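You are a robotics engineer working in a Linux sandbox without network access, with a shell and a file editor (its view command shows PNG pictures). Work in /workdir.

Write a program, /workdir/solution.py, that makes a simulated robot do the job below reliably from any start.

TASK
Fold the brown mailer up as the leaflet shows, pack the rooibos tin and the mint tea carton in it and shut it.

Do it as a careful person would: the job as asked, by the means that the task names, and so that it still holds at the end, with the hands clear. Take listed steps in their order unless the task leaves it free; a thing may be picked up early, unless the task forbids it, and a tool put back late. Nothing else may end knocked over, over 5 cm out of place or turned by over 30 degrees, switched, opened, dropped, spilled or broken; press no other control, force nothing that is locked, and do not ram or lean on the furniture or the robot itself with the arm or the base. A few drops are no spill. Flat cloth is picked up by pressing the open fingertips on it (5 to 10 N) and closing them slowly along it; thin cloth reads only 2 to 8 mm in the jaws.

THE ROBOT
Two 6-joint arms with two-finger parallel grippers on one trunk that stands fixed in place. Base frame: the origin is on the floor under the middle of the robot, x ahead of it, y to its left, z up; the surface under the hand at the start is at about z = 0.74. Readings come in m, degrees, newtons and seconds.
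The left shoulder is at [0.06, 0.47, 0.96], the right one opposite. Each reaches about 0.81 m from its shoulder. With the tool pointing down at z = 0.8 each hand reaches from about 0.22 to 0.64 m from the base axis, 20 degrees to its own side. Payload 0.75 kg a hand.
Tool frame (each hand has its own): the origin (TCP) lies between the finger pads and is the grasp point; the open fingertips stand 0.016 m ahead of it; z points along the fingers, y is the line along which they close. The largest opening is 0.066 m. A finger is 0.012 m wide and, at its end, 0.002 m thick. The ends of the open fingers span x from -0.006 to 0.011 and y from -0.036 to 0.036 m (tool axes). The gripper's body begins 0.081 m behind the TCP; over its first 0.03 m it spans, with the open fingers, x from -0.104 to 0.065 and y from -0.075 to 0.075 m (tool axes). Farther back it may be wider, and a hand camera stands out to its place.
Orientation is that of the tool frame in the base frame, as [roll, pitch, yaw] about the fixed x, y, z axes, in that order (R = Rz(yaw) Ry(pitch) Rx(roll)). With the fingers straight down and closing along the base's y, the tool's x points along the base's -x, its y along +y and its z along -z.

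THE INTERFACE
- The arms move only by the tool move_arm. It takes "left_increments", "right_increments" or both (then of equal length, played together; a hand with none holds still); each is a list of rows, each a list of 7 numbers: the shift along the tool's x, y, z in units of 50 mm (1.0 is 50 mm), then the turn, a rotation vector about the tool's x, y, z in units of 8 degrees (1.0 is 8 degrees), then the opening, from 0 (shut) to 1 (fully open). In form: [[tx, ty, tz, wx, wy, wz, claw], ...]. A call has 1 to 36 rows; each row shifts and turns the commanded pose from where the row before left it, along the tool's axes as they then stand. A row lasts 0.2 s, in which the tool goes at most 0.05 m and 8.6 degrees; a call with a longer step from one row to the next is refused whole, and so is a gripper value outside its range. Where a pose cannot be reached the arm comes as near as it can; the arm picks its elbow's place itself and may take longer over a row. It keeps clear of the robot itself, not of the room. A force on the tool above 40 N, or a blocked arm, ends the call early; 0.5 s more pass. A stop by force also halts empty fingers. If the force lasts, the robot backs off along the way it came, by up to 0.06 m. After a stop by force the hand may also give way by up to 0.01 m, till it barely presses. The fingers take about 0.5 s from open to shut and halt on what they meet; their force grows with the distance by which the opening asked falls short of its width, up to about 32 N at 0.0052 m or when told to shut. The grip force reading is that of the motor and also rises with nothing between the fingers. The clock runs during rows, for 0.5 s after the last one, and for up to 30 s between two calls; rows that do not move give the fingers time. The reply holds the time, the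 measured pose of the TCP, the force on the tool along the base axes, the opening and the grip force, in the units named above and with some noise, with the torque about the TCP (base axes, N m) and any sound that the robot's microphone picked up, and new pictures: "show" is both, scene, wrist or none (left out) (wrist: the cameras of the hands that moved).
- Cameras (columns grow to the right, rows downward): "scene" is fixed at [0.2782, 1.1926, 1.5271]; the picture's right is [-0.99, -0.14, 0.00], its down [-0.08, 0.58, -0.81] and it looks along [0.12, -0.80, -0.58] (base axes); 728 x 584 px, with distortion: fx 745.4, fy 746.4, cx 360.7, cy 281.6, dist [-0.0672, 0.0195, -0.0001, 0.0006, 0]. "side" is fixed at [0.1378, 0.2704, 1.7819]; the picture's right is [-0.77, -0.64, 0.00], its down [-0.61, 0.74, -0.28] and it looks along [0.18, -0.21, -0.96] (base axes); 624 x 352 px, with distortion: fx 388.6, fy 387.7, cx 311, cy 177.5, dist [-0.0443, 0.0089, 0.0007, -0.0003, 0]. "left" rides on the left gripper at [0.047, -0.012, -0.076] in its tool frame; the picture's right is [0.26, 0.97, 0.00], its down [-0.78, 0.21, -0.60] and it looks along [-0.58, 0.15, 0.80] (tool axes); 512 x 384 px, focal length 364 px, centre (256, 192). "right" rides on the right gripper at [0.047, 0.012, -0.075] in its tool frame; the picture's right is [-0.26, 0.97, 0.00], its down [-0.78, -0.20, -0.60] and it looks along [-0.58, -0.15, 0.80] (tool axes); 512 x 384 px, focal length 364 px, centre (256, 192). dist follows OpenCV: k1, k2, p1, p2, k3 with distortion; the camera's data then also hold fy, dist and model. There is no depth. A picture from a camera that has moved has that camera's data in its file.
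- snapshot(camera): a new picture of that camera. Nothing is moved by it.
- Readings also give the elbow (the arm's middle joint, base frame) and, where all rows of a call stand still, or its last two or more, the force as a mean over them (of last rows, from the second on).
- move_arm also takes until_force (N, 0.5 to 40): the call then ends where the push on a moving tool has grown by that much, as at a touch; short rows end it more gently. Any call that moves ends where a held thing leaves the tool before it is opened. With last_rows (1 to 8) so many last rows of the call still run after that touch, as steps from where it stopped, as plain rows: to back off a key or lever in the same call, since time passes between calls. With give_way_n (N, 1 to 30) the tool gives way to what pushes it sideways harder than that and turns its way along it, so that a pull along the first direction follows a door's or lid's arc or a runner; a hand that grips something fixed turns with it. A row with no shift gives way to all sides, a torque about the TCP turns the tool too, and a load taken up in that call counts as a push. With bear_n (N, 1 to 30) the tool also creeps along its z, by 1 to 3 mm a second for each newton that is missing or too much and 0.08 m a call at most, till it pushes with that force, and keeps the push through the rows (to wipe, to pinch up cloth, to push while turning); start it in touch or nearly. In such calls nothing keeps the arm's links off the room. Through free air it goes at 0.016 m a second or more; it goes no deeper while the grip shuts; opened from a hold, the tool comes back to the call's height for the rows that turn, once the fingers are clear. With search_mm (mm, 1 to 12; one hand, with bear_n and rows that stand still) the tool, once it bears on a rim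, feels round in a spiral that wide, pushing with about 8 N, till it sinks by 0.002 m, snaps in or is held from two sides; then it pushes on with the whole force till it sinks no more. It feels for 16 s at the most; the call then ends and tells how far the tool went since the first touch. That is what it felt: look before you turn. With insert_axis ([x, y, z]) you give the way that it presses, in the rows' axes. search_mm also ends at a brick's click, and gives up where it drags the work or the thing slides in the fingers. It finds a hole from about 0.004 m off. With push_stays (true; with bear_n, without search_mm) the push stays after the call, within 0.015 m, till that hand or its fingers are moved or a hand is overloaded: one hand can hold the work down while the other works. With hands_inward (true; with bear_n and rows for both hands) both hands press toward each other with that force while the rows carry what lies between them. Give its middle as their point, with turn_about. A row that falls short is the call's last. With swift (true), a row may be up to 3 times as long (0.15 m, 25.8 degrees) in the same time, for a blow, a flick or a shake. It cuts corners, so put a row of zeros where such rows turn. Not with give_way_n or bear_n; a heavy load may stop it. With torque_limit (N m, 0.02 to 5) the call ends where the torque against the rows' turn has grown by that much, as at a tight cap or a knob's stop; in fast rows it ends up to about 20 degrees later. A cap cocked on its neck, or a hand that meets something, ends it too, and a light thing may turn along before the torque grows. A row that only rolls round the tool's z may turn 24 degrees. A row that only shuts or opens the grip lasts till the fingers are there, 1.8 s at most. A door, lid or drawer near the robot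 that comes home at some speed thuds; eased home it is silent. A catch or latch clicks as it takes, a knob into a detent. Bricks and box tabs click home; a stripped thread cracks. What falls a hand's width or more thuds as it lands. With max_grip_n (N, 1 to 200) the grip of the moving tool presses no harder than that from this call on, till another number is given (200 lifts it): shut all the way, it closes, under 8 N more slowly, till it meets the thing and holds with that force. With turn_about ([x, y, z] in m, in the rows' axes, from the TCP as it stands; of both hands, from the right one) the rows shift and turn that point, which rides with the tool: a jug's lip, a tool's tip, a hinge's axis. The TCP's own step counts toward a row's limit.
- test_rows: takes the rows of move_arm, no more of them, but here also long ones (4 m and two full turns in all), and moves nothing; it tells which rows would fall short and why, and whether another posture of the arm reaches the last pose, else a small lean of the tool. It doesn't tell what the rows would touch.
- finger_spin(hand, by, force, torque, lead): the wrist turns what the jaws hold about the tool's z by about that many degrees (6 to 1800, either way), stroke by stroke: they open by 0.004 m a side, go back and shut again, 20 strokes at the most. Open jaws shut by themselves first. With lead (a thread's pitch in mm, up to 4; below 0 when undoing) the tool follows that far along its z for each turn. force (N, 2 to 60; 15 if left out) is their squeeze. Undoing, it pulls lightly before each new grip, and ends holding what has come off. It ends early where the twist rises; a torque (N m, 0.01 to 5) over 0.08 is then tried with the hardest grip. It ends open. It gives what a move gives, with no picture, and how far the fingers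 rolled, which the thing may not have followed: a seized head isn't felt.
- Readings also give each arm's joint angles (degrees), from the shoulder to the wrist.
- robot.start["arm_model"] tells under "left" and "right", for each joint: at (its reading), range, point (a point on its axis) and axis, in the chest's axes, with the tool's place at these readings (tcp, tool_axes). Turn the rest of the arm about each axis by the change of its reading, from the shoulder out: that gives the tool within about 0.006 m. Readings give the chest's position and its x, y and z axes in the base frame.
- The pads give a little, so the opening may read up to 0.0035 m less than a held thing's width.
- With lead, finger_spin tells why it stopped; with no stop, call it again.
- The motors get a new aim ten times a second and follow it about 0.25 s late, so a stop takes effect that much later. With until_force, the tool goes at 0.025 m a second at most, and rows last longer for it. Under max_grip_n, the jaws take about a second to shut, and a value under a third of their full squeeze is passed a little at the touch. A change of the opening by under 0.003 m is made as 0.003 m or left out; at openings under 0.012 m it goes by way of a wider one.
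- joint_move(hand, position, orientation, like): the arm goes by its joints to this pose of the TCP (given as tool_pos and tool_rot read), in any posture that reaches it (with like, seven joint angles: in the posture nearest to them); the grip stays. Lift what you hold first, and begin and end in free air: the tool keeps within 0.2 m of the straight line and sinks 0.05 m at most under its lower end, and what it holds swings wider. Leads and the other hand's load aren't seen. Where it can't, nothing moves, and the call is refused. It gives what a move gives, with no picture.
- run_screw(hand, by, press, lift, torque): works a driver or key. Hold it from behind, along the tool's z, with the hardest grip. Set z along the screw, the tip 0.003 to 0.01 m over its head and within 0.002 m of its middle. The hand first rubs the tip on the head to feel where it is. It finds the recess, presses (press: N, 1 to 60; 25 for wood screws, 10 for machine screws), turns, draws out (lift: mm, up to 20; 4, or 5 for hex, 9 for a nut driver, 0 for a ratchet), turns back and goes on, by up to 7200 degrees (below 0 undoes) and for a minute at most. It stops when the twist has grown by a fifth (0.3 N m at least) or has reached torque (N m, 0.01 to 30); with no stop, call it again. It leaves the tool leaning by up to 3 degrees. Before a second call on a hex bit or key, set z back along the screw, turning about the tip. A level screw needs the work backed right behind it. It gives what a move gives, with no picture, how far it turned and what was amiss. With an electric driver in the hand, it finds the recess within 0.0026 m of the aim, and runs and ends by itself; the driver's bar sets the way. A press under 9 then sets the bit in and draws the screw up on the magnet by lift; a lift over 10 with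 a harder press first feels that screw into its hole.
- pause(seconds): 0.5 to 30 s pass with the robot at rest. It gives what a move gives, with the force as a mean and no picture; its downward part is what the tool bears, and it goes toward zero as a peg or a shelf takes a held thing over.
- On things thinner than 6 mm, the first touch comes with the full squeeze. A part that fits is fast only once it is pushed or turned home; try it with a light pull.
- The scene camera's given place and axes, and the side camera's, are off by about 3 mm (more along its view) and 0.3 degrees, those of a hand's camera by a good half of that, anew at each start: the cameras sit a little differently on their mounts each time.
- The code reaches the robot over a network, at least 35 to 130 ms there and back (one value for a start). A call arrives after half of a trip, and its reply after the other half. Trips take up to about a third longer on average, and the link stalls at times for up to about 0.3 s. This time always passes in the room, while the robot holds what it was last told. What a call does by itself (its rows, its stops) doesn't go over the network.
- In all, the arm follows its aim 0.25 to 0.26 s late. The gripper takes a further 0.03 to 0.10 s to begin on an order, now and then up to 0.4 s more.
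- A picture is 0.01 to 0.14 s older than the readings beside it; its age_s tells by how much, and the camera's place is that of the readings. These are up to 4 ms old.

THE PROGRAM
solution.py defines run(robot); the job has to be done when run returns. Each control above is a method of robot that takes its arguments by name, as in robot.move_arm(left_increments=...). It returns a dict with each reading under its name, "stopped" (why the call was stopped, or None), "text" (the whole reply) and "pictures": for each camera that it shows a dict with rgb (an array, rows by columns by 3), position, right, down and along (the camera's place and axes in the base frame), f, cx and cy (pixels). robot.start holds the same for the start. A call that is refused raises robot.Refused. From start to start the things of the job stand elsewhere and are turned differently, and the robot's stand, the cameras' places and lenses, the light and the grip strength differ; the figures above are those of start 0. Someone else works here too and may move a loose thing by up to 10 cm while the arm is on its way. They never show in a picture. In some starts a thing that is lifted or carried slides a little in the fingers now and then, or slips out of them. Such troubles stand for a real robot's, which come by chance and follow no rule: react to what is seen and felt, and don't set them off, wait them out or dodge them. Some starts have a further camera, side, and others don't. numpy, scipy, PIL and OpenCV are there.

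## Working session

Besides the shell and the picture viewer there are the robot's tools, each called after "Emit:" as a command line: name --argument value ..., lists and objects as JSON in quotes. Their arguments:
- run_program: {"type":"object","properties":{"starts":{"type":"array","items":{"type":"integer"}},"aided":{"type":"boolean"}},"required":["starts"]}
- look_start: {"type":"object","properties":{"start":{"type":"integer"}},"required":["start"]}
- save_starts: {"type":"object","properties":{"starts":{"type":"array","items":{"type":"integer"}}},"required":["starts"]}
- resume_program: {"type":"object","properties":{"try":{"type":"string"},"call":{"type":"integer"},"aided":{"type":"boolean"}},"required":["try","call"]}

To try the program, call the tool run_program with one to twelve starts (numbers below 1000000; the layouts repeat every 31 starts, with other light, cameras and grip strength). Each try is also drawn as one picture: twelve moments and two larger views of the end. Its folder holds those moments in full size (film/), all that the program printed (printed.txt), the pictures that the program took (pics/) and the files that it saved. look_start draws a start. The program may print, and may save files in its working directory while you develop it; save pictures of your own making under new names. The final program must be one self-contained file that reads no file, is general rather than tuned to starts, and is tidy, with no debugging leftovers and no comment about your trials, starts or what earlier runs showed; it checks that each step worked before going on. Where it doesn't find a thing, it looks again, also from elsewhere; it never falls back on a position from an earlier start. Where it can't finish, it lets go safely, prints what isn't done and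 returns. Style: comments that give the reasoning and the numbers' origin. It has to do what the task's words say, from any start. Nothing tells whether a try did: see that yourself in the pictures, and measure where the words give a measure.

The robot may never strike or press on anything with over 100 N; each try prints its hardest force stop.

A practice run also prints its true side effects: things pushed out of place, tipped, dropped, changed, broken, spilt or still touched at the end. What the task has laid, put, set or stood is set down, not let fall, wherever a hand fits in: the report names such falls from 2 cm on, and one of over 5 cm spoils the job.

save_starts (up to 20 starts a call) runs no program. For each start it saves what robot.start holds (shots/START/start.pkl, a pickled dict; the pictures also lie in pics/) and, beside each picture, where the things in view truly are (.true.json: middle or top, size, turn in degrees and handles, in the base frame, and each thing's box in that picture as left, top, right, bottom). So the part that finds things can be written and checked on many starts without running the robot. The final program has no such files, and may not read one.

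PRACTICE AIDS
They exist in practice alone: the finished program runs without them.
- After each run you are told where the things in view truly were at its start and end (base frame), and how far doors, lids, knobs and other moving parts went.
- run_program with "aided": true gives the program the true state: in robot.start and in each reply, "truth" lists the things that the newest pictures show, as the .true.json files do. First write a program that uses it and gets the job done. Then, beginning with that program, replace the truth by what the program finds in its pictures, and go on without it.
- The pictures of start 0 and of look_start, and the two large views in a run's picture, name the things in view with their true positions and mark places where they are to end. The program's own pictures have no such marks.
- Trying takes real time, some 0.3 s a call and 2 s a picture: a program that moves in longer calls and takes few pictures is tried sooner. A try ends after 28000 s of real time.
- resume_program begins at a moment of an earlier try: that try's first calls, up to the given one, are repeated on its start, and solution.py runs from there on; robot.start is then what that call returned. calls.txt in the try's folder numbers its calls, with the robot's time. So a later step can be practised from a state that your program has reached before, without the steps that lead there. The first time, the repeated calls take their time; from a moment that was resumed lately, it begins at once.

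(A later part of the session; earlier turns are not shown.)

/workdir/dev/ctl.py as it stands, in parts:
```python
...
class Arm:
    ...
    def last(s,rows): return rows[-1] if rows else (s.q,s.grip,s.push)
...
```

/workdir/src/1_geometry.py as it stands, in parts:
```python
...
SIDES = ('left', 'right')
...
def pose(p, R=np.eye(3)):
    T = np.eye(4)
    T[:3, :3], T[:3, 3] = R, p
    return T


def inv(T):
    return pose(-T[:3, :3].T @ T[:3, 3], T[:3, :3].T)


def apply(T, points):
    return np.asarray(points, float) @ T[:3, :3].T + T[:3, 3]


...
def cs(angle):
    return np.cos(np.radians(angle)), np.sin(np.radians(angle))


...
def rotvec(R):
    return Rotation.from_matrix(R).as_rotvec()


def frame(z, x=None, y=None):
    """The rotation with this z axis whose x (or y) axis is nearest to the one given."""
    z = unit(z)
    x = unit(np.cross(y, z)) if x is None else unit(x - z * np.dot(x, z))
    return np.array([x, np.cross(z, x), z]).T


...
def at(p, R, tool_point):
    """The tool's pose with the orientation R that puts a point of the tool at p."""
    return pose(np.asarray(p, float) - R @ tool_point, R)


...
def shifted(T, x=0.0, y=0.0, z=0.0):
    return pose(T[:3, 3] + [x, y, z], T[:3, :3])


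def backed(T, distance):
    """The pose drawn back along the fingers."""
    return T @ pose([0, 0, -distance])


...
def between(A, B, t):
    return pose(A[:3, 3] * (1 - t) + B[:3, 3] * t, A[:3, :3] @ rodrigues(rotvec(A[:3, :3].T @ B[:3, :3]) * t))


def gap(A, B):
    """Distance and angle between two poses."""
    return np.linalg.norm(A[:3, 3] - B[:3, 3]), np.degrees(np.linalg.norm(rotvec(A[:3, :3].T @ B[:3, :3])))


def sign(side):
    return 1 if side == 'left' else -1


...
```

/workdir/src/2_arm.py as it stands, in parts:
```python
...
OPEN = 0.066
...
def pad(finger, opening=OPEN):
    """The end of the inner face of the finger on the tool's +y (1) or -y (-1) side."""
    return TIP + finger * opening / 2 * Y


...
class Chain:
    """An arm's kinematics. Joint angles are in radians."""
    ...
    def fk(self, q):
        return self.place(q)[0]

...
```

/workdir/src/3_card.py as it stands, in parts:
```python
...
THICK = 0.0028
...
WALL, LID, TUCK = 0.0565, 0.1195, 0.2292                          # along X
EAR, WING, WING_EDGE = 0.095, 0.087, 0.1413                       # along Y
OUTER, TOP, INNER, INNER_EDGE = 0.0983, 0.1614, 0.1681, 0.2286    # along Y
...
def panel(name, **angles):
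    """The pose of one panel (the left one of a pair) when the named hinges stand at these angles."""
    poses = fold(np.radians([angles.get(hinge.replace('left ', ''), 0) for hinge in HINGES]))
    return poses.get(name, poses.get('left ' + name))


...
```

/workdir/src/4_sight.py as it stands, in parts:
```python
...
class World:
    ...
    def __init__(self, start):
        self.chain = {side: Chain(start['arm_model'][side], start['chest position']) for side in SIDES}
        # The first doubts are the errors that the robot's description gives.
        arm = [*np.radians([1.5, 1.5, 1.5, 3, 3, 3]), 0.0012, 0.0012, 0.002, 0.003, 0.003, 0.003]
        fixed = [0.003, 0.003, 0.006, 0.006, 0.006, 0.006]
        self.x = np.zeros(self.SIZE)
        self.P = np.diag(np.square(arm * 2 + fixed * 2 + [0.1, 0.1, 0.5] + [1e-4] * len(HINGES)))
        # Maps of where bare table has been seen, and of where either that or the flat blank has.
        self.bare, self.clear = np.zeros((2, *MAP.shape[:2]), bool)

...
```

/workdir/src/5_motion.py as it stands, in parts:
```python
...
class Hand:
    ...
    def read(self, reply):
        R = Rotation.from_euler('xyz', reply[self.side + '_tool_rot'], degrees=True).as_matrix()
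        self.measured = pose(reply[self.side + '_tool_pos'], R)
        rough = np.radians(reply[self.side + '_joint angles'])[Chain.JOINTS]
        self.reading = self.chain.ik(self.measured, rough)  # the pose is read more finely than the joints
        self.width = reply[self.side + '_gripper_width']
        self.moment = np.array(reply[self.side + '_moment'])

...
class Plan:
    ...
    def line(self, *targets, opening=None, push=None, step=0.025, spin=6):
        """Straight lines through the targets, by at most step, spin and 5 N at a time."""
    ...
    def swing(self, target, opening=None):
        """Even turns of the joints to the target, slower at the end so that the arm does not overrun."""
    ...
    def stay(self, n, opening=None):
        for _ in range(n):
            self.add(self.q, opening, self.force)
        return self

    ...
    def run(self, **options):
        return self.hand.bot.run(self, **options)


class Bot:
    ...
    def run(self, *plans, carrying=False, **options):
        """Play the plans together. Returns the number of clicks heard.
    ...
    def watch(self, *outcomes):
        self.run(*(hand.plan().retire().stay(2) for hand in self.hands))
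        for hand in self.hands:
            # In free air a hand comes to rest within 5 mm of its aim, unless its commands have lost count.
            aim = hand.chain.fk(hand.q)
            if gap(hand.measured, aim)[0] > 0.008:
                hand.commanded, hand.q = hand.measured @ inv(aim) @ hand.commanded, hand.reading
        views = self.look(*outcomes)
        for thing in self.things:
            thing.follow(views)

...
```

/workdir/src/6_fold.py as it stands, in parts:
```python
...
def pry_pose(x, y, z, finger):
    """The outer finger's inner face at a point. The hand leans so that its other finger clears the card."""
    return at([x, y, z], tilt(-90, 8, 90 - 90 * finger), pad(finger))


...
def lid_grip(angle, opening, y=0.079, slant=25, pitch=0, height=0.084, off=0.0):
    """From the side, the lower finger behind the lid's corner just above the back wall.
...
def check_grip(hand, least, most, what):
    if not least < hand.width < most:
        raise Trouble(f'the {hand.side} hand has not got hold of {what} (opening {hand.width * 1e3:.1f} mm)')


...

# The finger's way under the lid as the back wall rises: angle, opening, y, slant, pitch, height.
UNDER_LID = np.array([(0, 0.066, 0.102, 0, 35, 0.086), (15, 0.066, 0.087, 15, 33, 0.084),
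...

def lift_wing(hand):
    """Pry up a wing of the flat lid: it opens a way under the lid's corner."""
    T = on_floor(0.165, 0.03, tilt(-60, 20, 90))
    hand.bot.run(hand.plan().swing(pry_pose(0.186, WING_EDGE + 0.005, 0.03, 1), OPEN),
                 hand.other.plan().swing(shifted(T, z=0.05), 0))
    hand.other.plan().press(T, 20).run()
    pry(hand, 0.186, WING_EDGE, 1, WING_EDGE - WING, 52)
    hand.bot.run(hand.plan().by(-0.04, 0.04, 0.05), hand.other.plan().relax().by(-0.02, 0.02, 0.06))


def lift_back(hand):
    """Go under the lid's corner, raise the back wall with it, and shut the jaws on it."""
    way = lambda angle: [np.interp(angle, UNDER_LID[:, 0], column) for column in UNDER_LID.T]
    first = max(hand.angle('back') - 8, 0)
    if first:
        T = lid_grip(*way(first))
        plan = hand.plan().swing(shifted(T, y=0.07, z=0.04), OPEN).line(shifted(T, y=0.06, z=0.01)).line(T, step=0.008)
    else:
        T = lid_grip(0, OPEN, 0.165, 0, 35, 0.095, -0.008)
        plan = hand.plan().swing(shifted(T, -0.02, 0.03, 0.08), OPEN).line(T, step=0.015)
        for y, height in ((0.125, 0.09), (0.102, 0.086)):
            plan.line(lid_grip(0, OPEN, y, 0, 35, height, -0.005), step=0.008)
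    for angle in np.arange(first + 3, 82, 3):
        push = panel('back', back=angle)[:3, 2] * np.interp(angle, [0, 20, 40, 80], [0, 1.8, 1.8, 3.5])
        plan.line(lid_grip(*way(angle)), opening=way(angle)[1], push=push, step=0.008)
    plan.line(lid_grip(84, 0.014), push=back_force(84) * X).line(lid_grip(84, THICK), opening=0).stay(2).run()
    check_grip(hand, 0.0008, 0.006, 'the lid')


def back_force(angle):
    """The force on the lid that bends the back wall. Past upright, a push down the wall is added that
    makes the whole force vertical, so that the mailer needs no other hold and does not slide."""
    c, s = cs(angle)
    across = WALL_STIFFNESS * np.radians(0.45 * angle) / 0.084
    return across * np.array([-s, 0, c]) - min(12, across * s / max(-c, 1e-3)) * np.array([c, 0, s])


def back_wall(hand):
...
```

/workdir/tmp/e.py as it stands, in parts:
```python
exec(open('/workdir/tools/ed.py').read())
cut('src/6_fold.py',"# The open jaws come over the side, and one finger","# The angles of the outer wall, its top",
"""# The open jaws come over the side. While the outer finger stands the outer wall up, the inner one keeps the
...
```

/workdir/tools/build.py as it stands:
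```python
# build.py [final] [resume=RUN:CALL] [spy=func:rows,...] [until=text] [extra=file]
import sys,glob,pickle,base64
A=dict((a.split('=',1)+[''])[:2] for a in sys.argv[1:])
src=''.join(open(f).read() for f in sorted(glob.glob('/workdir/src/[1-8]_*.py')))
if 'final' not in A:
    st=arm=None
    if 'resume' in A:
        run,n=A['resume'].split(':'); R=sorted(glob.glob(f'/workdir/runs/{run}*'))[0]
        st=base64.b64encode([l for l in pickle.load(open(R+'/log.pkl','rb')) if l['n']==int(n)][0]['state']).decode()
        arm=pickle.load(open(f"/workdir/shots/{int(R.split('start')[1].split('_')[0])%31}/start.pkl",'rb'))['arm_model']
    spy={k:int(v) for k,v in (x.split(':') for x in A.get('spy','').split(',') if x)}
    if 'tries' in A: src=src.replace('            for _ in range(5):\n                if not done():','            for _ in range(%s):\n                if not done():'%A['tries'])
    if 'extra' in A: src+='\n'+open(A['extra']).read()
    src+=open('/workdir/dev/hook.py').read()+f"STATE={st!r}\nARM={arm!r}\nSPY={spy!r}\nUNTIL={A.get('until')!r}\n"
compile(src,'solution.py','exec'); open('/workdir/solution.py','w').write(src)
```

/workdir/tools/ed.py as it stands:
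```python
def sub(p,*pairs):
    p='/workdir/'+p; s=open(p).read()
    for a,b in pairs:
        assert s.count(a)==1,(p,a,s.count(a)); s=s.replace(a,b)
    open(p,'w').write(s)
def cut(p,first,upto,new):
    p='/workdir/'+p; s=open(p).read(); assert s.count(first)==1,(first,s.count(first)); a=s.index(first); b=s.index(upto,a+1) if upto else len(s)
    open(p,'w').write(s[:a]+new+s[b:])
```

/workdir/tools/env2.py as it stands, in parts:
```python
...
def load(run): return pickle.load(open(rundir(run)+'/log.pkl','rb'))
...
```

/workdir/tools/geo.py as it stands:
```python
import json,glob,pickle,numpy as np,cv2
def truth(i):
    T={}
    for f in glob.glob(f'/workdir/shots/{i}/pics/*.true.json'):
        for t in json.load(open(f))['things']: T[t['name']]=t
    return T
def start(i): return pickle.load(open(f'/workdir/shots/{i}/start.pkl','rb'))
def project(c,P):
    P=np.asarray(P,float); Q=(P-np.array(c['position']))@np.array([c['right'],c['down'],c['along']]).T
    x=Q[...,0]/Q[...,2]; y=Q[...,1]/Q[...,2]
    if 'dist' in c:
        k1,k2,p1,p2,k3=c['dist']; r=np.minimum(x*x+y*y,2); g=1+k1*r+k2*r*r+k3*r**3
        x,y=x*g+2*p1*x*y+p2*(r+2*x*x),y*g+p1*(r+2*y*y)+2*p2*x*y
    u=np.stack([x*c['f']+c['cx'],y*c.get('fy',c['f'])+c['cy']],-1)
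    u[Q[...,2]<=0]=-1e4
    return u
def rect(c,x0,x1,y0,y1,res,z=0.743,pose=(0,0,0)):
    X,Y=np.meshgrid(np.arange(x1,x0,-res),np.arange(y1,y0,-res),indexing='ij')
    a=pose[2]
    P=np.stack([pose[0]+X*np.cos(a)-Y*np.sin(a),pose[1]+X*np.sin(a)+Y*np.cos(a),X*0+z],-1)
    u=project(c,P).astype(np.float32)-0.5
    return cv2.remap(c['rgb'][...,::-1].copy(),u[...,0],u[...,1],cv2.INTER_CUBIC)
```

```bash
cd /workdir; cat tmp/mp.py | head -30; python3 - <<'E'
import pickle,glob
L=pickle.load(open('/workdir/runs/093_start124/log.pkl','rb'))
for l in L:
    if l['n']==98: print(l['r']['text'][:1500])
import re
for R in sorted(glob.glob('/workdir/runs/09[013]*'))+sorted(glob.glob('/workdir/runs/08[89]*')):
    s=open(R+'/out.txt').read()
    w=[l for l in s.splitlines() if re.match(r'#\d+ watch',l)]
    e=[re.findall(r' e (-?\d+) (-?\d+) (-?\d+)',l) for l in w]
    big=[x for y in e for x in y]
    print(R.split('/')[-1],len(w),'reach' if 'out of reach, app' in s else '',' '.join(','.join(x) for x in big)[:150])
E
```

```text
exec(open('/workdir/tools/env2.py').read())
L=load(sys.argv[1])
for l in L:
    if int(sys.argv[2])<=l['n']<=int(sys.argv[3]):
        r=l['r']; tp=true_pose(r)
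        g={t['name'][:4]:(np.round(np.array(t['centre'])*1e3).astype(int).tolist(),round(t['yaw'])) for t in r.get('truth',[]) if t['name'] in GOODS}
        print(l['n'],l['control'][:5],l['tag'][:40],r.get('clock',''),'model',np.round([*l['x'][36:38]*1e3,np.degrees(l['x'][38])]),'' if tp is None else np.round([*tp[:2]*1e3,np.degrees(tp[2])]),g if len(sys.argv)>4 else '',(r.get('stopped') or '')[:50])
clock: 212.3
left_tool_pos: [0.3129, 0.0641, 0.7847]
left_tool_rot: [-125.9, 0.4, -96.8]
left_contact_force: [-2.1, 9.2, 5.7]
left_moment: [-0.08, 0.24, -0.08]
left_gripper_width: 0.0661
left_grasp_force: 0.1
left_joint angles: [76.6, 39.3, 0.0, 107.9, -83.6, 50.0, -132.1]
left_elbow: [0.1148, 0.2399, 1.1541]
left hand out of reach, approached as far as the arm can: row 33 (row 33: the arm would meet the robot's body; short by 0.006 m and 0.0 degrees)
right_tool_pos: [0.4475, -0.2535, 0.86]
right_tool_rot: [-179.7, 25.9, -86.8]
right_contact_force: [6.8, 2.6, -3.4]
right_moment: [-0.03, -0.03, 0.04]
right_gripper_width: 0.0658
right_grasp_force: 0.0
right_joint angles: [18.3, 22.2, 0.0, 103.6, 32.4, 51.5, -94.7]
right_elbow: [0.22, -0.417, 1.2151]
left joints allow a turn about the tool's z of: [40.0, -30.0]
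chest position: [0.0, -0.0001, 0.9601]
chest axes: [[1.0, 0.0, 0.0], [0.0, 1.0, 0.0], [0.0, 0.0, 1.0]]
090_start103 1  
091_start112 25  1,-0,-3 -3,-3,-1 4,-2,2 -0,-4,-2 -4,-1,-3 1,-0,3 -4,-1,-3 -0,-3,-0 -5,-3,-3 -3,-0,-3 -3,-1,-3 -3,-4,-3 -0,-3,-3 -2,-5,-1 -2,-4,-3 -1,-4,-0 -2,-3,-4 0,
091_start113 30  -0,-3,1
091_start114 26  -1,-0,-4 2,-3,5 -3,1,-2 -3,-1,1 -2,3,-4
091_start115 22  4,-2,2 2,-4,1 -0,-2,-3
091_start116 25  3,-0,1 0,-0,-4
091_start117 24  -1,1,-6 5,-1,3 0,1,-4
091_start118 25 reach 1,-3,0 1,-4,2 1,-3,6 1,-5,7 -1,1,-4 0,0,-4 -2,0,-5 -1,1,-4 -1,0,-3
091_start119 20  -2,-3,-1 -5,-2,0
091_start120 24  -4,-2,-3 -1,0,3 -3,0,-1
091_start121 22  -1,1,-3 3,-3,0 -1,1,-3 0,-4,3 0,-0,3 1,-0,3 2,-1,4 3,-2,3 -1,-1,3 3,-4,3 1,-3,3 1,-1,4 0,-3,3 1,-1,4
091_start122 22  -7,-1,-2 -5,1,0 -6,-0,-3 -7,-1,-3 -7,-0,-2 -4,2,-1 -7,1,-4 -4,1,-3 -4,1,-2 -4,2,-0
091_start123 22  1,-0,-3 -1,-3,1 0,-3,0 0,-4,1 -3,1,-2 0,-3,1 -1,-3,0 -1,-3,-4
093_start124 20 reach 2,2,4 1,2,5 1,3,5 1,2,4 2,3,4 1,3,4 1,2,5 1,3,5 1,4,3 0,4,4 1,4,4 1,4,4 3,4,5
093_start125 24  -1,-1,-3 2,-3,1 3,-0,2
093_start126 22  0,-3,0 -4,-3,-2 -4,0,2 -3,-2,0 -5,-2,-2 -4,1,2 -3,-2,0
093_start127 22  -1,-1,3 -1,3,0
093_start128 25  -1,-0,-4 -2,1,-4 -1,1,-4
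093_start129 22  -1,-3,-2 -0,-3,0
093_start130 22  -3,-1,-2 -2,-3,-2 2,-1,3 -2,-3,-2
093_start131 23 reach -4,1,-1 -0,4,0 -1,5,2 -2,1,-3 -1,4,3 -4,0,0 1,2,4 -1,3,4 -0,-2,3 -2,3,2 -1,3,5
093_start132 24  0,-3,0 -3,-3,-0
093_start133 11  
093_start134 23  -1,2,-4 -1,0,-3 0,1,-4
093_start135 26  -0,-1,4 -1,1,-4 -3,0,-3 -2,0,-5
088_start100 26  -2,-2,4 -3,-1,3 -3,-1,3 -1,-0,4 -1,0,3 -1,-1,4
088_start101 25  -3,-0,1 -0,1,3 0,-3,1 -2,-3,-2
088_start102 26  -1,-4,1 -1,-4,2 1,-1,3 -2,-0,4 -0,1,4
088_start103 24  -3,0,1
088_start104 24  -3,-1,0 -2,-1,4 -3,1,0
088_start105 27  -2,1,-5 -6,0,-2 -4,1,-3 -5,-0,-1 -4,-0,-2 -6,-0,-4 -2,1,-3 -7,-0,-4 -3,0,-4 -6,1,-1 -4,-1,-1 -6,1,-4 -4,0,-3 -6,1,-4 -5,-1,-3 -6,-0,-1 -4,-1,-1 -5,1,-
088_start106 25  1,-4,-0 -3,-2,-1 0,-3,0 1,-0,3
088_start107 25  
088_start108 28  -1,-2,-4
088_start109 24  -2,-0,-4 -0,-4,-3 -3,-0,-2 -2,-1,-3 -4,-1,-4
088_start110 32  -6,1,-2 -3,2,-3 -7,-0,-1 -4,2,-3 -7,-1,-1 -4,0,-0 -8,-1,-3 -4,2,-0 -4,0,-2 -5,1,-1 -4,1,-2 -4,1,-4 -5,1,-3 -4,1,-2 -5,1,-1 -2,-0,-4 -0,1,-4 -1,1,-3 -1
088_start111 24  -2,2,-3
089_start103 1  
```

```bash
cd /workdir; python3 tools/build.py resume=093_start133:26 spy=lift_back:2 tries=1 && echo ok
```

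```text
ok
```

```bash
cd /workdir; cat tools/env2.py | head -30; cat > tmp/resid.py <<'E'
import sys,glob,zlib,pickle,re
exec(open('/workdir/tools/env2.py').read())
for pre in sys.argv[1:]:
  for R in sorted(glob.glob(f'/workdir/runs/{pre}*')):
    L=pickle.load(open(R+'/log.pkl','rb')); st=int(R.split('start')[1].split('_')[0])%31
    S0=pickle.load(open(f'/workdir/shots/{st}/start.pkl','rb'))
    ch={s:Chain(S0['arm_model'][s],S0['chest position']) for s in SIDES}
    out={s:[] for s in SIDES}; last=None
    for l in L:
        r=l['r']
        if 'left_tool_pos' in r: last=r
        if r.get('stopped'):
            for s in SIDES: out[s].append('S' if s in r['stopped'] else 's')
        for s in SIDES:
            if any(k.startswith(s+' hand out of') for k in r): out[s].append('R')
        if 'state' in l and l['n']>5:
            S=pickle.loads(zlib.decompress(l['state']))
            for s,h in zip(SIDES,S['hands']):
                e=(np.array(last[s+'_tool_pos'])-ch[s].fk(h['q'])[:3,3])*1e3
                out[s].append('%.0f,%.0f,%.0f'%tuple(e))
    print(R.split('/')[-1])
    for s in SIDES: print('  ',s[0],' '.join(out[s]).replace('-0','0'))
E
python3 tmp/resid.py 091_start112 091_start122 091_start118 091_start121 088_start105 088_start110 093_start124 093_start126 093_start131 093_start129
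```

```text
import sys,glob,pickle,time; sys.path.insert(0,'/workdir/tools')
for f in sorted(glob.glob('/workdir/src/[1-8]_*.py')): exec(compile(open(f).read(),f,'exec'))
from geo import truth,start
np.set_printoptions(precision=3,suppress=True,linewidth=200)
def load(run): return pickle.load(open(rundir(run)+'/log.pkl','rb'))
def mkviews(W,r,tints,names=None):
    return [View(n,p,tints,*((W.chain[n].ik(read_pose(r,n),np.radians(r[n+'_joint angles'])[Chain.JOINTS]),r[n+'_gripper_width']) if n in SIDES else ())) for n,p in r['pictures'].items() if names is None or n in names]
TRUE={'front wall':'front','back wall':'back','lid':'lid','lid flap':'tuck','tuck flap':'tuck'}
for _s in SIDES: TRUE.update({f'{_s} front ear':_s+' front ear',f'{_s} back ear':_s+' back ear',f'{_s} lid wing':_s+' wing',f'{_s} outer wall':_s+' outer',f'{_s} wall top':_s+' top',f'{_s} inner wall':_s+' inner'})
def true_angles(r): return {TRUE[t['name'][13:]]:t['now'] for t in r.get('truth',[]) if 'now' in t and t['name'][13:] in TRUE}
def true_pose(r):
    m={t['name']:t for t in r.get('truth',[])}.get('brown mailer')
    return None if m is None else np.array([*m['centre'][:2],np.radians(m['yaw']+90)])
def overlay(W,v,zoom=1.,x=None,gamma=.8):
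    im=cv2.resize((255*(v.picture['rgb'][...,::-1]/255.)**gamma).astype(np.uint8),None,fx=zoom,fy=zoom,interpolation=cv2.INTER_CUBIC)
    P,k,u,n=W.edges(v,W.x if x is None else x); e,ok=v.find_edges(u,n,3)
    for p,g in zip(u,ok&(abs(e)<1.3)): cv2.circle(im,tuple(np.int32(((p+.5)*zoom-.5)*8)),8,(0,255,0) if g else (0,0,255),-1,cv2.LINE_AA,3)
    return im
def sheet(ims,cols=3,path='/workdir/tmp/v.png'):
    h,w=ims[0].shape[:2]; ims=[cv2.resize(i,(w,h),interpolation=cv2.INTER_AREA) for i in ims]; ims+=[ims[0]*0]*(-len(ims)%cols); cv2.imwrite(path,np.vstack([np.hstack(ims[i:i+cols]) for i in range(0,len(ims),cols)]))
def rundir(run): return sorted(glob.glob(f'/workdir/runs/{run}*'))[0]
def startno(run): return int(rundir(run).split('start')[1].split('_')[0])
def picfile(run,L,n,name):
    F=sorted(glob.glob(rundir(run)+f'/pics/*_{name}.png'),key=lambda f:int(f.split('/')[-1].split('_')[0])); N=[l['n'] for l in L if name in l['r']['pictures']]
    return F[N.index(n)-len(N)] if n else F[0]
def pic(run,L,n,name):
    p=dict([l for l in L if l['n']==n][0]['r']['pictures'][name]); p['rgb']=cv2.imread(picfile(run,L,n,name))[...,::-1].copy(); return p
def getlook(run,n,k=0,L=None):
    """world (state before), views, look record"""
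    L=L or load(run); l=[l for l in L if l['n']>=n and 'looks' in l][0]; lk=l['looks'][k]
091_start112
   l 0,0,1 -2,-2,1 -2,-2,-1 -1,-3,-2 -2,-3,-2 0,-3,0 -1,-2,-2 -3,-1,-3 -3,-3,-3 -3,-2,-3 0,-3,-3 -2,-5,-1 -2,-4,-3 -1,-4,0 -2,-3,-4
   r 2,-1,0 -1,0,-1 4,1,3 0,0,0 2,0,3 0,-2,0 0,-3,-2 1,-3,-1 1,-1,0 0,-2,0 1,-3,0 1,-2,-2 0,-2,-2 -1,-2,-3 1,-2,-3
091_start122
   l 1,-1,-2 0,0,-1 s -6,-1,-3 -7,-1,-3 0,0,0 -3,0,0 S -1,-2,1 0,-2,0 1,-1,0 0,-2,0 0,-1,1 -3,0,1 0,-1,1 0,-2,0
   r 0,0,1 1,1,-2 S -3,-1,-2 -2,-1,-3 -4,-1,-3 -4,-1,-2 S 0,0,0 -1,1,0 -2,0,2 -1,-1,1 0,1,0 2,0,2 -2,1,0 2,0,0
091_start118
   l 2,0,-1 1,-1,1 1,-1,-1 -1,1,-4 1,0,-4 -1,0,-4 0,1,-4 S -1,-1,3 -2,-2,1 -1,-1,0 -1,-1,-1 -1,0,0 0,-1,0 -1,-1,-1 -1,0,-3
   r -1,0,0 -1,0,-2 R 0,4,2 1,0,-1 2,-1,1 1,0,0 -2,-2,-1 S -1,1,0 0,0,0 -1,-1,1 0,1,1 1,2,2 -2,0,-1 -1,1,0 0,2,-1
091_start121
   l 0,0,1 0,-1,0 3,-3,0 1,-3,0 1,-2,1 2,-3,1 2,-3,2 1,-1,1 3,-2,3 0,-2,-2 4,-4,3 1,-3,3 2,-3,3 0,-3,-1
   r 0,1,0 -1,-1,-3 1,0,2 1,0,2 -1,-1,-4 -1,0,-2 1,1,3 2,1,3 -1,1,3 2,0,2 0,0,0 0,-1,0 1,1,4 3,2,2
088_start105
   l 0,-1,2 -2,-1,-2 -2,-1,1 s -6,0,-2 -7,0,-3 -7,0,-3 -6,0,-4 -6,0,-4 s -1,-1,-1 0,0,2 0,-1,1 -1,0,1 -1,-1,-1 -1,-1,1 -1,0,1 -1,0,-1 -1,0,-2
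   r 0,0,-1 0,-1,-1 -2,-2,-5 S -4,-1,-3 -2,-1,-3 -3,-1,-4 -4,-1,-3 -5,0,-3 S -2,-2,-2 -2,-2,0 -1,-2,1 -2,-2,2 -1,-3,1 -1,-2,-1 -1,-2,0 -2,-2,2 -1,-2,0
088_start110
   l 0,-1,-1 -1,-1,-2 s -6,1,-2 s -7,0,-1 1,0,0 2,0,1 0,0,0 1,0,0 S -1,-1,0 S -2,-2,0 S -1,1,-1 -1,0,-3 0,-1,-3 1,-1,-2 0,0,-4 -2,1,-3 -1,1,-4 -2,0,-3 -1,0,-6
   r 1,0,2 1,1,-1 S -3,-2,-3 S -4,-2,-3 -2,-1,-2 -4,0,-2 -4,-1,-4 -5,-1,-3 S 0,0,-1 s -1,0,2 s 1,-1,0 -2,0,-4 0,0,1 -2,0,0 -1,0,-2 -1,-1,-1 0,0,0 1,-1,0 0,0,-4
093_start124
   l 2,0,-1 0,0,-1 R 2,2,4 1,2,5 1,2,4 1,2,4 2,3,5 1,4,3 1,4,4 1,4,4 1,4,4
   r 0,0,1 2,2,-1 0,0,0 1,1,1 1,-1,-1 0,0,-1 1,0,0 1,1,0 1,2,0 0,1,-1 2,2,0
093_start126
   l 0,-1,0 -1,-2,0 -1,-3,1 -1,-3,1 1,-1,2 -2,-1,-1 -2,-1,2 -3,-2,0 -2,0,2 -1,-2,2 -3,-2,2 -4,0,2 -1,-1,3 -3,-1,2
   r 0,0,0 0,0,-1 -1,0,0 1,0,1 0,1,-1 -1,0,0 -3,2,-2 -2,1,-1 -2,0,0 -4,2,-1 -1,1,-2 -2,0,-2 -3,1,1 -5,2,-2
093_start131
   l 0,-1,0 -1,0,-1 2,0,-1 2,1,1 1,0,0 0,0,1 s -2,-1,1 -1,0,1 -1,1,0 -1,1,-3 0,0,2 1,-1,2 -4,1,1 -2,0,-1 0,-1,4
   r 0,2,0 -1,2,-1 1,0,2 0,1,1 -1,1,0 -2,2,-1 S -1,-3,1 0,-4,1 -1,-5,2 1,-2,0 R -1,-4,3 0,-1,3 1,-2,4 -1,-3,5 -2,-3,2
093_start129
   l 0,-1,0 -2,-1,-1 -2,-1,-1 -2,-3,-1 -3,-2,-1 -1,-2,-1 -2,-2,-2 -3,-2,-2 -2,-2,0 -3,-2,-1 -2,-2,0 -3,-2,-2 -1,-2,1 0,-2,0
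   r -1,0,1 1,1,-2 1,1,1 -1,1,0 -1,1,-1 -2,1,-2 -1,2,1 -1,2,0 -2,1,1 -1,2,0 0,1,0 0,2,-1 0,2,0 -1,3,-2
```

Emit:
resume_program --try "runs/093_start133" --call 26 --aided true

```text
start 133: the program ran to its end; ended at 885 s after 337 calls; force stops 0; side effects: none; picture: runs/094_start133/film.png
truly, at the start (base frame, m): brown mailer middle [0.299, -0.001, 0.741], turned -82.0 degrees; rooibos tin middle [0.412, 0.345, 0.749], turned 14.0 degrees; brown mailer inside top [0.303, -0.001, 0.743], turned -82.0 degrees; mint tea carton middle [0.445, -0.3, 0.749], turned 177.0 degrees; brown mailer right inner wall middle [0.326, -0.199, 0.741], turned to 0.0 degrees (shut 90.0, open 0.0); brown mailer right wall top middle [0.321, -0.165, 0.741], turned to 0.0 degrees (shut 90.0, open 0.0); brown mailer right outer wall middle [0.316, -0.13, 0.741], turned to -0.0 degrees (shut 90.0, open 0.0); brown mailer right back ear middle [0.401, -0.109, 0.741], turned to 0.0 degrees (shut 90.0, open 0.0); brown mailer left outer wall middle [0.282, 0.127, 0.741], turned to -0.0 degrees (shut 90.0, open 0.0); brown mailer left wall top middle [0.277, 0.162, 0.741], turned to 0.0 degrees (shut 90.0, open 0.0); brown mailer left back ear middle [0.369, 0.129, 0.741], turned to 0.0 degrees (shut 90.0, open 0.0); brown mailer left inner wall middle [0.272, 0.196, 0.741], turned to 0.0 degrees (shut 90.0, open 0.0); brown mailer left front ear middle [0.197, 0.106, 0.741], turned to -0.0 degrees (shut 90.0, open 0.0); brown mailer right lid wing middle [0.487, -0.087, 0.741], turned to 0.0 degrees (shut 90.0, open 0.0); brown mailer right front ear middle [0.229, -0.132, 0.741], turned to -0.0 degrees (shut 90.0, open 0.0); brown mailer left lid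 wing middle [0.458, 0.131, 0.741], turned to 0.0 degrees (shut 90.0, open 0.0)
truly, at the end (base frame, m): brown mailer middle [0.367, 0.003, 0.741], turned -88.0 degrees; rooibos tin middle [0.367, 0.039, 0.752], turned 1.0 degrees; brown mailer inside top [0.371, 0.003, 0.743], turned -88.0 degrees; mint tea carton middle [0.375, -0.032, 0.752], turned -177.0 degrees; brown mailer left wall top middle [0.364, 0.098, 0.805], turned to 90.3 degrees (shut 90.0, open 0.0); brown mailer right wall top middle [0.37, -0.092, 0.805], turned to 82.5 degrees (shut 90.0, open 0.0); brown mailer left outer wall middle [0.364, 0.101, 0.773], turned to 89.6 degrees (shut 90.0, open 0.0); brown mailer left back ear middle [0.395, 0.099, 0.771], turned to 89.5 degrees (shut 90.0, open 0.0); brown mailer left inner wall middle [0.364, 0.094, 0.773], turned to 89.0 degrees (shut 90.0, open 0.0); brown mailer right outer wall middle [0.37, -0.096, 0.773], turned to 89.6 degrees (shut 90.0, open 0.0); brown mailer left front ear middle [0.333, 0.097, 0.772], turned to 89.5 degrees (shut 90.0, open 0.0); brown mailer left lid wing middle [0.366, 0.087, 0.779], turned to 98.1 degrees (shut 90.0, open 0.0); brown mailer right inner wall middle [0.37, -0.089, 0.774], turned to 96.7 degrees (shut 90.0, open 0.0); brown mailer right front ear middle [0.339, -0.093, 0.772], turned to 89.5 degrees (shut 90.0, open 0.0); brown mailer right back ear middle [0.401, -0.091, 0.771], turned to 89.5 degrees (shut 90.0, open 0.0); brown mailer right lid wing middle [0.371, -0.081, 0.779], turned to 97.9 degrees (shut 90.0, open 0.0)
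truly, parts that move: brown mailer right inner wall turns from 90 (shut) to 0 (open) degrees: 0 at the start, -0.1 to 110.4 on the way, 96.7 at the end; brown mailer right wall top turns from 90 (shut) to 0 (open) degrees: 0 at the start, -1.6 to 98.1 on the way, 82.5 at the end; brown mailer right outer wall turns from 90 (shut) to 0 (open) degrees: -0 at the start, -0.1 to 90.7 on the way, 89.6 at the end; brown mailer right back ear turns from 90 (shut) to 0 (open) degrees: 0 at the start, -14.3 to 172 on the way, 89.5 at the end; brown mailer left outer wall turns from 90 (shut) to 0 (open) degrees: -0 at the start, -0.1 to 90.6 on the way, 89.6 at the end; brown mailer left wall top turns from 90 (shut) to 0 (open) degrees: 0 at the start, -1.1 to 98.8 on the way, 90.3 at the end; brown mailer left back ear turns from 90 (shut) to 0 (open) degrees: 0 at the start, -27.9 to 172 on the way, 89.5 at the end; brown mailer left inner wall turns from 90 (shut) to 0 (open) degrees: 0 at the start, 0 to 108.1 on the way, 89 at the end
```

```bash
cd /workdir; grep -n "lift_back\|pry<lift_wing" runs/094_start133/out.txt | cut -c1-150 | head -50; cat > tmp/resid2.py <<'E'
import sys,glob,zlib,pickle,re
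exec(open('/workdir/tools/env2.py').read())
pairs={k:[] for k in ('lag1','lag2','lag4','stand','crease','hold')}; rots=[]
for pre in sys.argv[1:]:
  for R in sorted(glob.glob(f'/workdir/runs/{pre}*')):
    L=pickle.load(open(R+'/log.pkl','rb')); st=int(R.split('start')[1].split('_')[0])%31
    S0=pickle.load(open(f'/workdir/shots/{st}/start.pkl','rb'))
    ch={s:Chain(S0['arm_model'][s],S0['chest position']) for s in SIDES}
    txt=open(R+'/out.txt').read().splitlines()
    ser={s:[] for s in SIDES}; last=None; res={}
    for l in L:
        r=l['r']
        if 'left_tool_pos' in r: last=r
        if r.get('stopped') or any('out of reach' in k for k in r):
            for s in SIDES: ser[s].append(None)
        if 'state' in l and l['n']>5:
            S=pickle.loads(zlib.decompress(l['state']))
            for s,h in zip(SIDES,S['hands']):
                A=ch[s].fk(h['q']); e=(np.array(last[s+'_tool_pos'])-A[:3,3])*1e3
                Rm=Rotation.from_euler('xyz',last[s+'_tool_rot'],degrees=True).as_matrix()
                e=np.r_[e,np.degrees(rotvec(Rm@A[:3,:3].T))]
                ser[s].append(e); res[l['n'],s]=e*[1,sign(s),1,1,1,1]
    for s in SIDES:
        for k,n in (('lag1',1),('lag2',2),('lag4',4)):
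            for i in range(len(ser[s])-n):
                if all(x is not None for x in ser[s][i:i+n+1]): pairs[k].append((ser[s][i],ser[s][i+n]))
    cur=None
    for t in txt:
        m=re.match(r'== (.*) from #(\d+)',t)
        if m: cur=int(m[2]); seen=False; continue
        m=re.match(r'#\d+ stand_side<side_wall ([lr]) (-?\d+) (-?\d+) (-?\d+)',t)
        if m and not seen:
            seen=True; s='left' if m[1]=='l' else 'right'
            if (cur,s) in res and abs(int(m[4])-50)<10: pairs['stand'].append((res[cur,s][:3],np.array([int(m[i]) for i in (2,3,4)])-pry_pose(-0.012,INNER_EDGE+0.005,0.03,-1)[:3,3]*1e3))
for k,p in pairs.items():
    if not p: continue
    a,b=np.array(p).transpose(1,0,2)
    print(k,len(a),'mean',a.mean(0).round(1),b.mean(0).round(1),'sd',a.std(0).round(2),b.std(0).round(2),'slope',np.array([np.polyfit(a[:,i],b[:,i],1)[0] for i in range(a.shape[1])]).round(2))
E
python3 tmp/resid2.py 088 091 093
```

```text
34:#73 pry<lift_wing l 188 116 21 w65.7 | box(309 -2 -1)
35:#74 pry<lift_wing l 190 107 21 w65.9 LF(-17 22 10)
36:#75 pry<lift_wing l 190 119 65 w65.9 | Lwing=26
41:#82 lift_back<back_wall l -4 244 120 w65.9 RF(3 7 22)
42:#83 lift_back<back_wall l 2 239 120 w65.9 RF(3 6 23)
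43:#84 lift_back<back_wall l 6 236 119 w65.9 RF(2 5 22)
44:#85 lift_back<back_wall l 13 232 119 w65.9 RF(2 4 22)
45:#86 lift_back<back_wall l 19 228 119 w65.9
46:#87 lift_back<back_wall l 25 224 119 w65.9 RF(2 5 23)
47:#88 lift_back<back_wall l 30 220 120 w65.9 RF(3 3 22)
48:#89 lift_back<back_wall l 37 217 121 w65.9 RF(2 3 22)
49:#90 lift_back<back_wall l 45 214 121 w65.9 RF(2 3 22)
50:#91 lift_back<back_wall l 51 211 121 w65.9
51:#92 lift_back<back_wall l 57 207 120 w65.9 RF(2 4 22)
52:#93 lift_back<back_wall l 65 204 121 w65.9 RF(2 3 22)
53:#94 lift_back<back_wall l 72 201 122 w65.9
54:#95 lift_back<back_wall l 79 199 122 w65.9
55:#96 lift_back<back_wall l 86 196 122 w65.9 RF(1 3 22)
56:#97 lift_back<back_wall l 94 194 122 w65.9 RF(2 3 22)
57:#98 lift_back<back_wall l 102 191 123 w65.9
58:#99 lift_back<back_wall l 109 190 123 w65.9
59:#100 lift_back<back_wall l 117 189 124 w65.9
60:#101 lift_back<back_wall l 126 187 124 w65.9
61:#102 lift_back<back_wall l 129 188 125 w65.9
62:#103 lift_back<back_wall l 135 177 99 w65.9
63:#104 lift_back<back_wall l 142 167 73 w65.9
64:#105 lift_back<back_wall l 148 156 45 w65.9
65:#106 lift_back<back_wall l 147 143 44 w65.9
66:#107 lift_back<back_wall l 145 130 43 w65.9
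67:#108 lift_back<back_wall l 144 117 42 w65.9
68:#109 lift_back<back_wall l 141 101 42 w65.9
69:#110 lift_back<back_wall l 139 91 41 w65.9
70:#111 lift_back<back_wall l 136 89 46 w65.9 RF(0 1 22) | Lwing=35 back=3
71:#112 lift_back<back_wall l 132 87 53 w65.9 RF(1 0 22) | Lwing=37 back=8
72:#113 lift_back<back_wall l 129 88 59 w60.8 RF(-0 -1 22) | back=13 lid=3
73:#114 lift_back<back_wall l 126 91 62 w54.5 RF(0 -2 23) | back=18
74:#115 lift_back<back_wall l 122 93 65 w46.9 RF(-0 -2 23) | back=23
75:#116 lift_back<back_wall l 117 96 70 w38.6 RF(-0 -1 23) | Lwing=40 back=31
76:#117 lift_back<back_wall l 114 99 73 w31.2 RF(-1 -3 22) | back=36
77:#118 lift_back<back_wall l 109 100 76 w24.9 RF(0 -2 23) | back=42
78:#119 lift_back<back_wall l 104 101 79 w19.9 RF(-1 -2 23) | back=49
79:#120 lift_back<back_wall l 92 97 82 w16.9 RF(-1 -3 23) | box(311 -2 -3) Lwing=24 back=60
80:#121 lift_back<back_wall l 84 98 85 w16.9 RF(-2 -2 23) | back=66
81:#122 lift_back<back_wall l 77 98 87 w14.4 RF(-0 -3 23) | back=72
82:#123 lift_back<back_wall l 69 99 88 w14.3 RF(-1 -3 22) | Lwing=20 back=78
83:#124 lift_back<back_wall l 65 96 88 w2.1 RF(0 -2 22) | Lwing=2 back=86 lid=-2
84:#125 lift_back<back_wall l 65 96 88 w2.1 RF(-0 -3 23)
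lag1 874 mean [-0.3 -0.2 -0.1 -0.   0.1 -0. ] [-0.4 -0.2 -0.2 -0.   0.1 -0. ] sd [1.43 1.38 1.55 0.42 0.26 0.22] [1.47 1.43 1.67 0.41 0.27 0.22] slope [0.53 0.8  0.47 0.87 0.31 0.35]
lag2 746 mean [-0.3 -0.3 -0.1 -0.   0.1 -0. ] [-0.4 -0.3 -0.2 -0.1  0.1 -0. ] sd [1.41 1.36 1.54 0.42 0.25 0.21] [1.46 1.46 1.66 0.42 0.27 0.22] slope [0.48 0.79 0.42 0.86 0.32 0.33]
lag4 532 mean [-0.3 -0.3 -0.1 -0.1  0.1 -0. ] [-0.4 -0.2 -0.2 -0.1  0.1  0. ] sd [1.32 1.35 1.52 0.42 0.24 0.21] [1.44 1.52 1.67 0.42 0.26 0.22] slope [0.49 0.82 0.49 0.85 0.31 0.35]
stand 72 mean [-0.6 -0.3  0.1] [ 0.6 -0.7  0.3] sd [1.52 1.61 1.83] [1.63 2.07 1.94] slope [0.88 1.13 0.7 ]
```

```bash
cd /workdir; python3 - <<'E'
import sys; sys.path.insert(0,'tools')
from ed import *
sub('src/5_motion.py',("""            # In free air a hand comes to rest within 5 mm of its aim, unless its commands have lost count.
            aim = hand.chain.fk(hand.q)
            if gap(hand.measured, aim)[0] > 0.008:
                hand.commanded, hand.q = hand.measured @ inv(aim) @ hand.commanded, hand.reading
""","""            # Rows give only steps, so the commanded pose is known only by counting, and a stop upsets that count
            # by some 5 mm. It shows in where the hand has come to rest, which also scatters by 1 to 2 mm.
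            aim = hand.chain.fk(hand.q)
            share = np.interp(gap(hand.measured, aim)[0], [0.003, 0.008], [0.4, 1])
            hand.commanded = between(aim, hand.measured, share) @ inv(aim) @ hand.commanded
"""))
cut('src/6_fold.py',"# The finger's way under the lid as the back wall rises","def lift_wing(hand):",'''def wing_grip(angle, wing, slant, opening=THICK, out=0.013):
    """Like the grip on the lid, but on its wing, with the lower finger's end so far out from the crease."""
    M, (c, s) = panel('wing', back=angle, wing=wing), cs(slant)
    R = frame(-c * M[:3, 1] - s * M[:3, 0], y=M[:3, 2])
    return at(apply(M, [WALL + 0.086, WING + out, -THICK / 2]), R, pad(-1, opening))


# As the back wall rises, the wing is turned flat as early as the hand then clears the table: the angles of
# the wall and the wing, and the hand's slant.
RAISE_BACK = np.array([(0, 43, 0), (15, 37, 8), (30, 27, 17), (45, 14, 24), (60, 3, 25), (75, -8, 25)])


''')
cut('src/6_fold.py',"def lift_back(hand):","def back_force(angle):",'''def lift_back(hand):
    """Take the wing by its faces and raise the back wall by it. Then slide the jaws on to the lid's corner."""
    way = lambda angle: [np.interp(angle, RAISE_BACK[:, 0], column) for column in RAISE_BACK.T]
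    lifting = lambda angle: panel('back', back=angle)[:3, 2] * np.interp(angle, [0, 20, 40, 80], [0, 1.8, 1.8, 3.5])
    first = hand.angle('back') if hand.angle('back') > 10 else 0
    if first:
        T = wing_grip(first, max(way(first)[1], hand.angle('wing')), way(first)[2], OPEN) @ pose(-0.012 * Y)
        plan = hand.plan().swing(backed(T, 0.07), OPEN).line(T, step=0.01)
    else:  # the finger's end keeps 2 mm over the table, on which it would stick
        T = lid_grip(0, OPEN, 0.165, 0, 35, 0.095, -0.008)
        plan = hand.plan().swing(shifted(T, -0.02, 0.03, 0.08), OPEN).line(T, step=0.015)
        for y, height in ((0.125, 0.09), (0.104, 0.086)):
            plan.line(lid_grip(0, OPEN, y, 0, 35, height, -0.005), step=0.008)
    for opening in np.linspace(OPEN, 0.012, 9):
        plan.line(wing_grip(*way(first), opening), opening=opening, step=0.008)
    plan.line(wing_grip(*way(first)), opening=0).stay(2).run()
    check_grip(hand, 0.0008, 0.006, 'the wing')
    plan = hand.plan()
    for angle in np.arange(first + 3, 76, 3):
        plan.line(wing_grip(*way(angle)), push=lifting(angle))
    plan.line(wing_grip(*way(75), 0.014), opening=0.014).stay(1)
    plan.line(lid_grip(80, 0.014), push=lifting(80) - 1.5 * Y, step=0.005)
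    plan.line(lid_grip(84, 0.014), push=back_force(84) * X).line(lid_grip(84, THICK), opening=0).stay(2).run()
    check_grip(hand, 0.0008, 0.006, 'the lid')


''')
E
cat tools/dry2.py | head -70; cat tools/dryall.sh
```

```text
# dry run of src against a perfect fake robot. usage: dry2.py starts [v]
exec(open('/workdir/tools/env2.py').read())
import inspect
VERB='v' in sys.argv; LIM=.014 if 'c' in sys.argv else .003; SW=np.full(MAP.shape[:2],1.); CUR={}
def tag():
    return '/'.join(f'{f.function}:{f.lineno}' for f in inspect.stack()[2:5] if f.function not in ('run','attempt','<lambda>','<module>','frun'))
def frun(s,*plans,carrying=False,**kw):
    c=s.clearance(plans); t=tag()
    if c<-.002: raise Trouble(f'collide {t} {c*1e3:.0f}')
    CUR['time']+=.2*max(len(p.steps) for p in plans)+.7
    for p in plans:
        h=p.hand; Q=np.degrees([x[0] for x in p.steps]); jump=np.abs(np.diff(np.vstack([np.degrees(h.q),Q]),axis=0)).max(); room=min(h.chain.room(x[0]) for x in p.steps)
        card=min(s.room_to_card(h,q,w,True) for q,w,_ in p.steps) if VERB else 1
        if not any(k in t for k in ('take','carry','set_down','park','locate','move:','draw_out')):
            for q,w,_ in p.steps:
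                P=apply(h.true_pose(q),hand_points(h.side,w)); np.minimum.at(SW,cells(P),P[:,2]-TABLE)
        h.commands(p.steps); h.reading=h.q.copy(); h.width=max(h.opening,.008); h.measured=h.chain.fk(h.q); h.moment=np.zeros(3)
        P=[apply(h.true_pose(q),hand_points(h.side,w)) for q,w,_ in p.steps]; pl=min(map(distance_to_plate,P)); tb=min(x[:BODY_POINTS,2].min() for x in P)-TABLE
        J=np.degrees([np.minimum(x[0]-h.chain.limits[:,0],h.chain.limits[:,1]-x[0]) for x in p.steps]).min(0).argmin()
        if VERB or c<LIM or jump>16 or room<LIM*700: print(f'plate {pl*1e3:.0f} table {tb*1e3:.0f} j{J}','   ',t,h.side[0],len(p.steps),'q',*Q[-1].round().astype(int),'|q5| %.0f jump %.0f room %.0f clr %.0f card %.0f'%(np.abs(Q[:,4]).min(),jump,room,c*1e3,min(card,1)*1e3))
    return 2
Bot.run=frun; Bot.snap=lambda s,c:[]
RNG=np.random.default_rng(int(time.time()*1e3)%9999)
def flook(s,*o,cameras=None):
    s.world.expect(o[0] if o else {}); CUR['pics']+=3
    if 'r' in sys.argv and cameras is None:
        for x in (FOR_BACK,FOR_FRONT,FOR_EARS,FOR_TRAY):
            if placed(s,x,1.5) and not any(t.in_tray for t in s.things):
                k=1.19 if max(abs(h.angle('outer')) for h in s.hands)>15 else .99; u=RNG.choice([-1,1],3)*k*[.006,.008,2.5]
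                s.world.expect_mailer(x@pose([u[0],u[1],0],turn(Z,u[2])),.001); break
    if 'm' in sys.argv and o and RNG.random()<.3:
        a=RNG.uniform(0,7); T=s.world.mailer(); x=np.clip(T[0,3]+.1*np.cos(a),.29,.5); s.world.expect_mailer(on_table(x,T[1,3]+.1*np.sin(a),RNG.uniform(-15,15)),.001); print('  moved',list(o[0])[0],s.world.x[36:39].round(2))
Bot.look=flook; Thing.follow=lambda s,v:None; check_grip=lambda *a:None
Thing.sight=lambda s,views,floor=TABLE: s.pose if s.pose is not None else CUR[s.name]
_find=World.find_blank; World.find_blank=lambda s,v:_find(s,v) if v else None
_look=World.look; World.look=lambda s,v,*a:True if not v else _look(s,v,*a)
_survey=survey
def survey(bot):
    try: _survey(bot)
    except Trouble as e:
        if 'clearly' not in str(e): raise
    bot.world.map_table([bot.view(n,p) for n,p in bot.robot.start['pictures'].items()])
    if 'r' in sys.argv:
        for side in SIDES: bot.world.x[World.OFFSETS[side]]=np.radians(RNG.uniform(-1,1,6)*[2,1.1,1.1,4.5,4.5,4.5])
    for t,h in zip(bot.things,bot.hands): t.hand=h; t.pose=CUR[t.name]
    if not VERB: bot.world.bare=cv2.morphologyEx(np.uint8(bot.world.bare),cv2.MORPH_CLOSE,np.ones((3,3)))>0
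_sd=Thing.set_down
def sd(s,T): _sd(s,T); CUR[s.name]=s.pose; print('  ',s.name,'->',s.pose[:2,3].round(3),round(np.degrees(np.arctan2(s.pose[1,0],s.pose[0,0])))) if s.bot.world.angle('back')<10 else 0
Thing.set_down=sd
_do=Thing.draw_out
def do(s,*a): _do(s,*a); CUR[s.name]=s.pose; print('  ',s.name,'drawn')
Thing.draw_out=do
_reach=Plan.reaching
def reach(s,T,q):
    try: return _reach(s,T,q)
    except Trouble as e: raise Trouble(f'{e} {tag()} box {s.hand.world.x[36:39].round(3)} q {np.degrees(q-s.hand.offsets).round()}')
Plan.reaching=reach
if len(sys.argv)>1:
  for k in eval(sys.argv[1]):
    T=truth(k); print('start',k); CUR.update(time=0,pics=0)
    for n in GOODS: CUR[n]=on_table(*T[n]['centre'][:2],T[n]['yaw'])
    class R: start=start(k); Refused=KeyError
    run(R); print('   time',round(CUR['time']),'pics',CUR['pics'],flush=True)
  np.save('/workdir/tmp/swept.npy',SW)
cd /workdir; export OPENBLAS_NUM_THREADS=1
(python3 tools/dry2.py "range(0,16)" $1 > tmp/d1.txt 2>&1 &  python3 tools/dry2.py "range(16,31)" $1 > tmp/d2.txt 2>&1; wait); cat tmp/d1.txt tmp/d2.txt | cut -c1-170 | uniq | tr '\n' '~' | sed 's/~   time[^~]*//g; s/~done[^~]*/ OK/g; s/~   rooibos tin/ tin/g; s/~   mint tea carton/ mint/g' | tr '~' '\n'
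```

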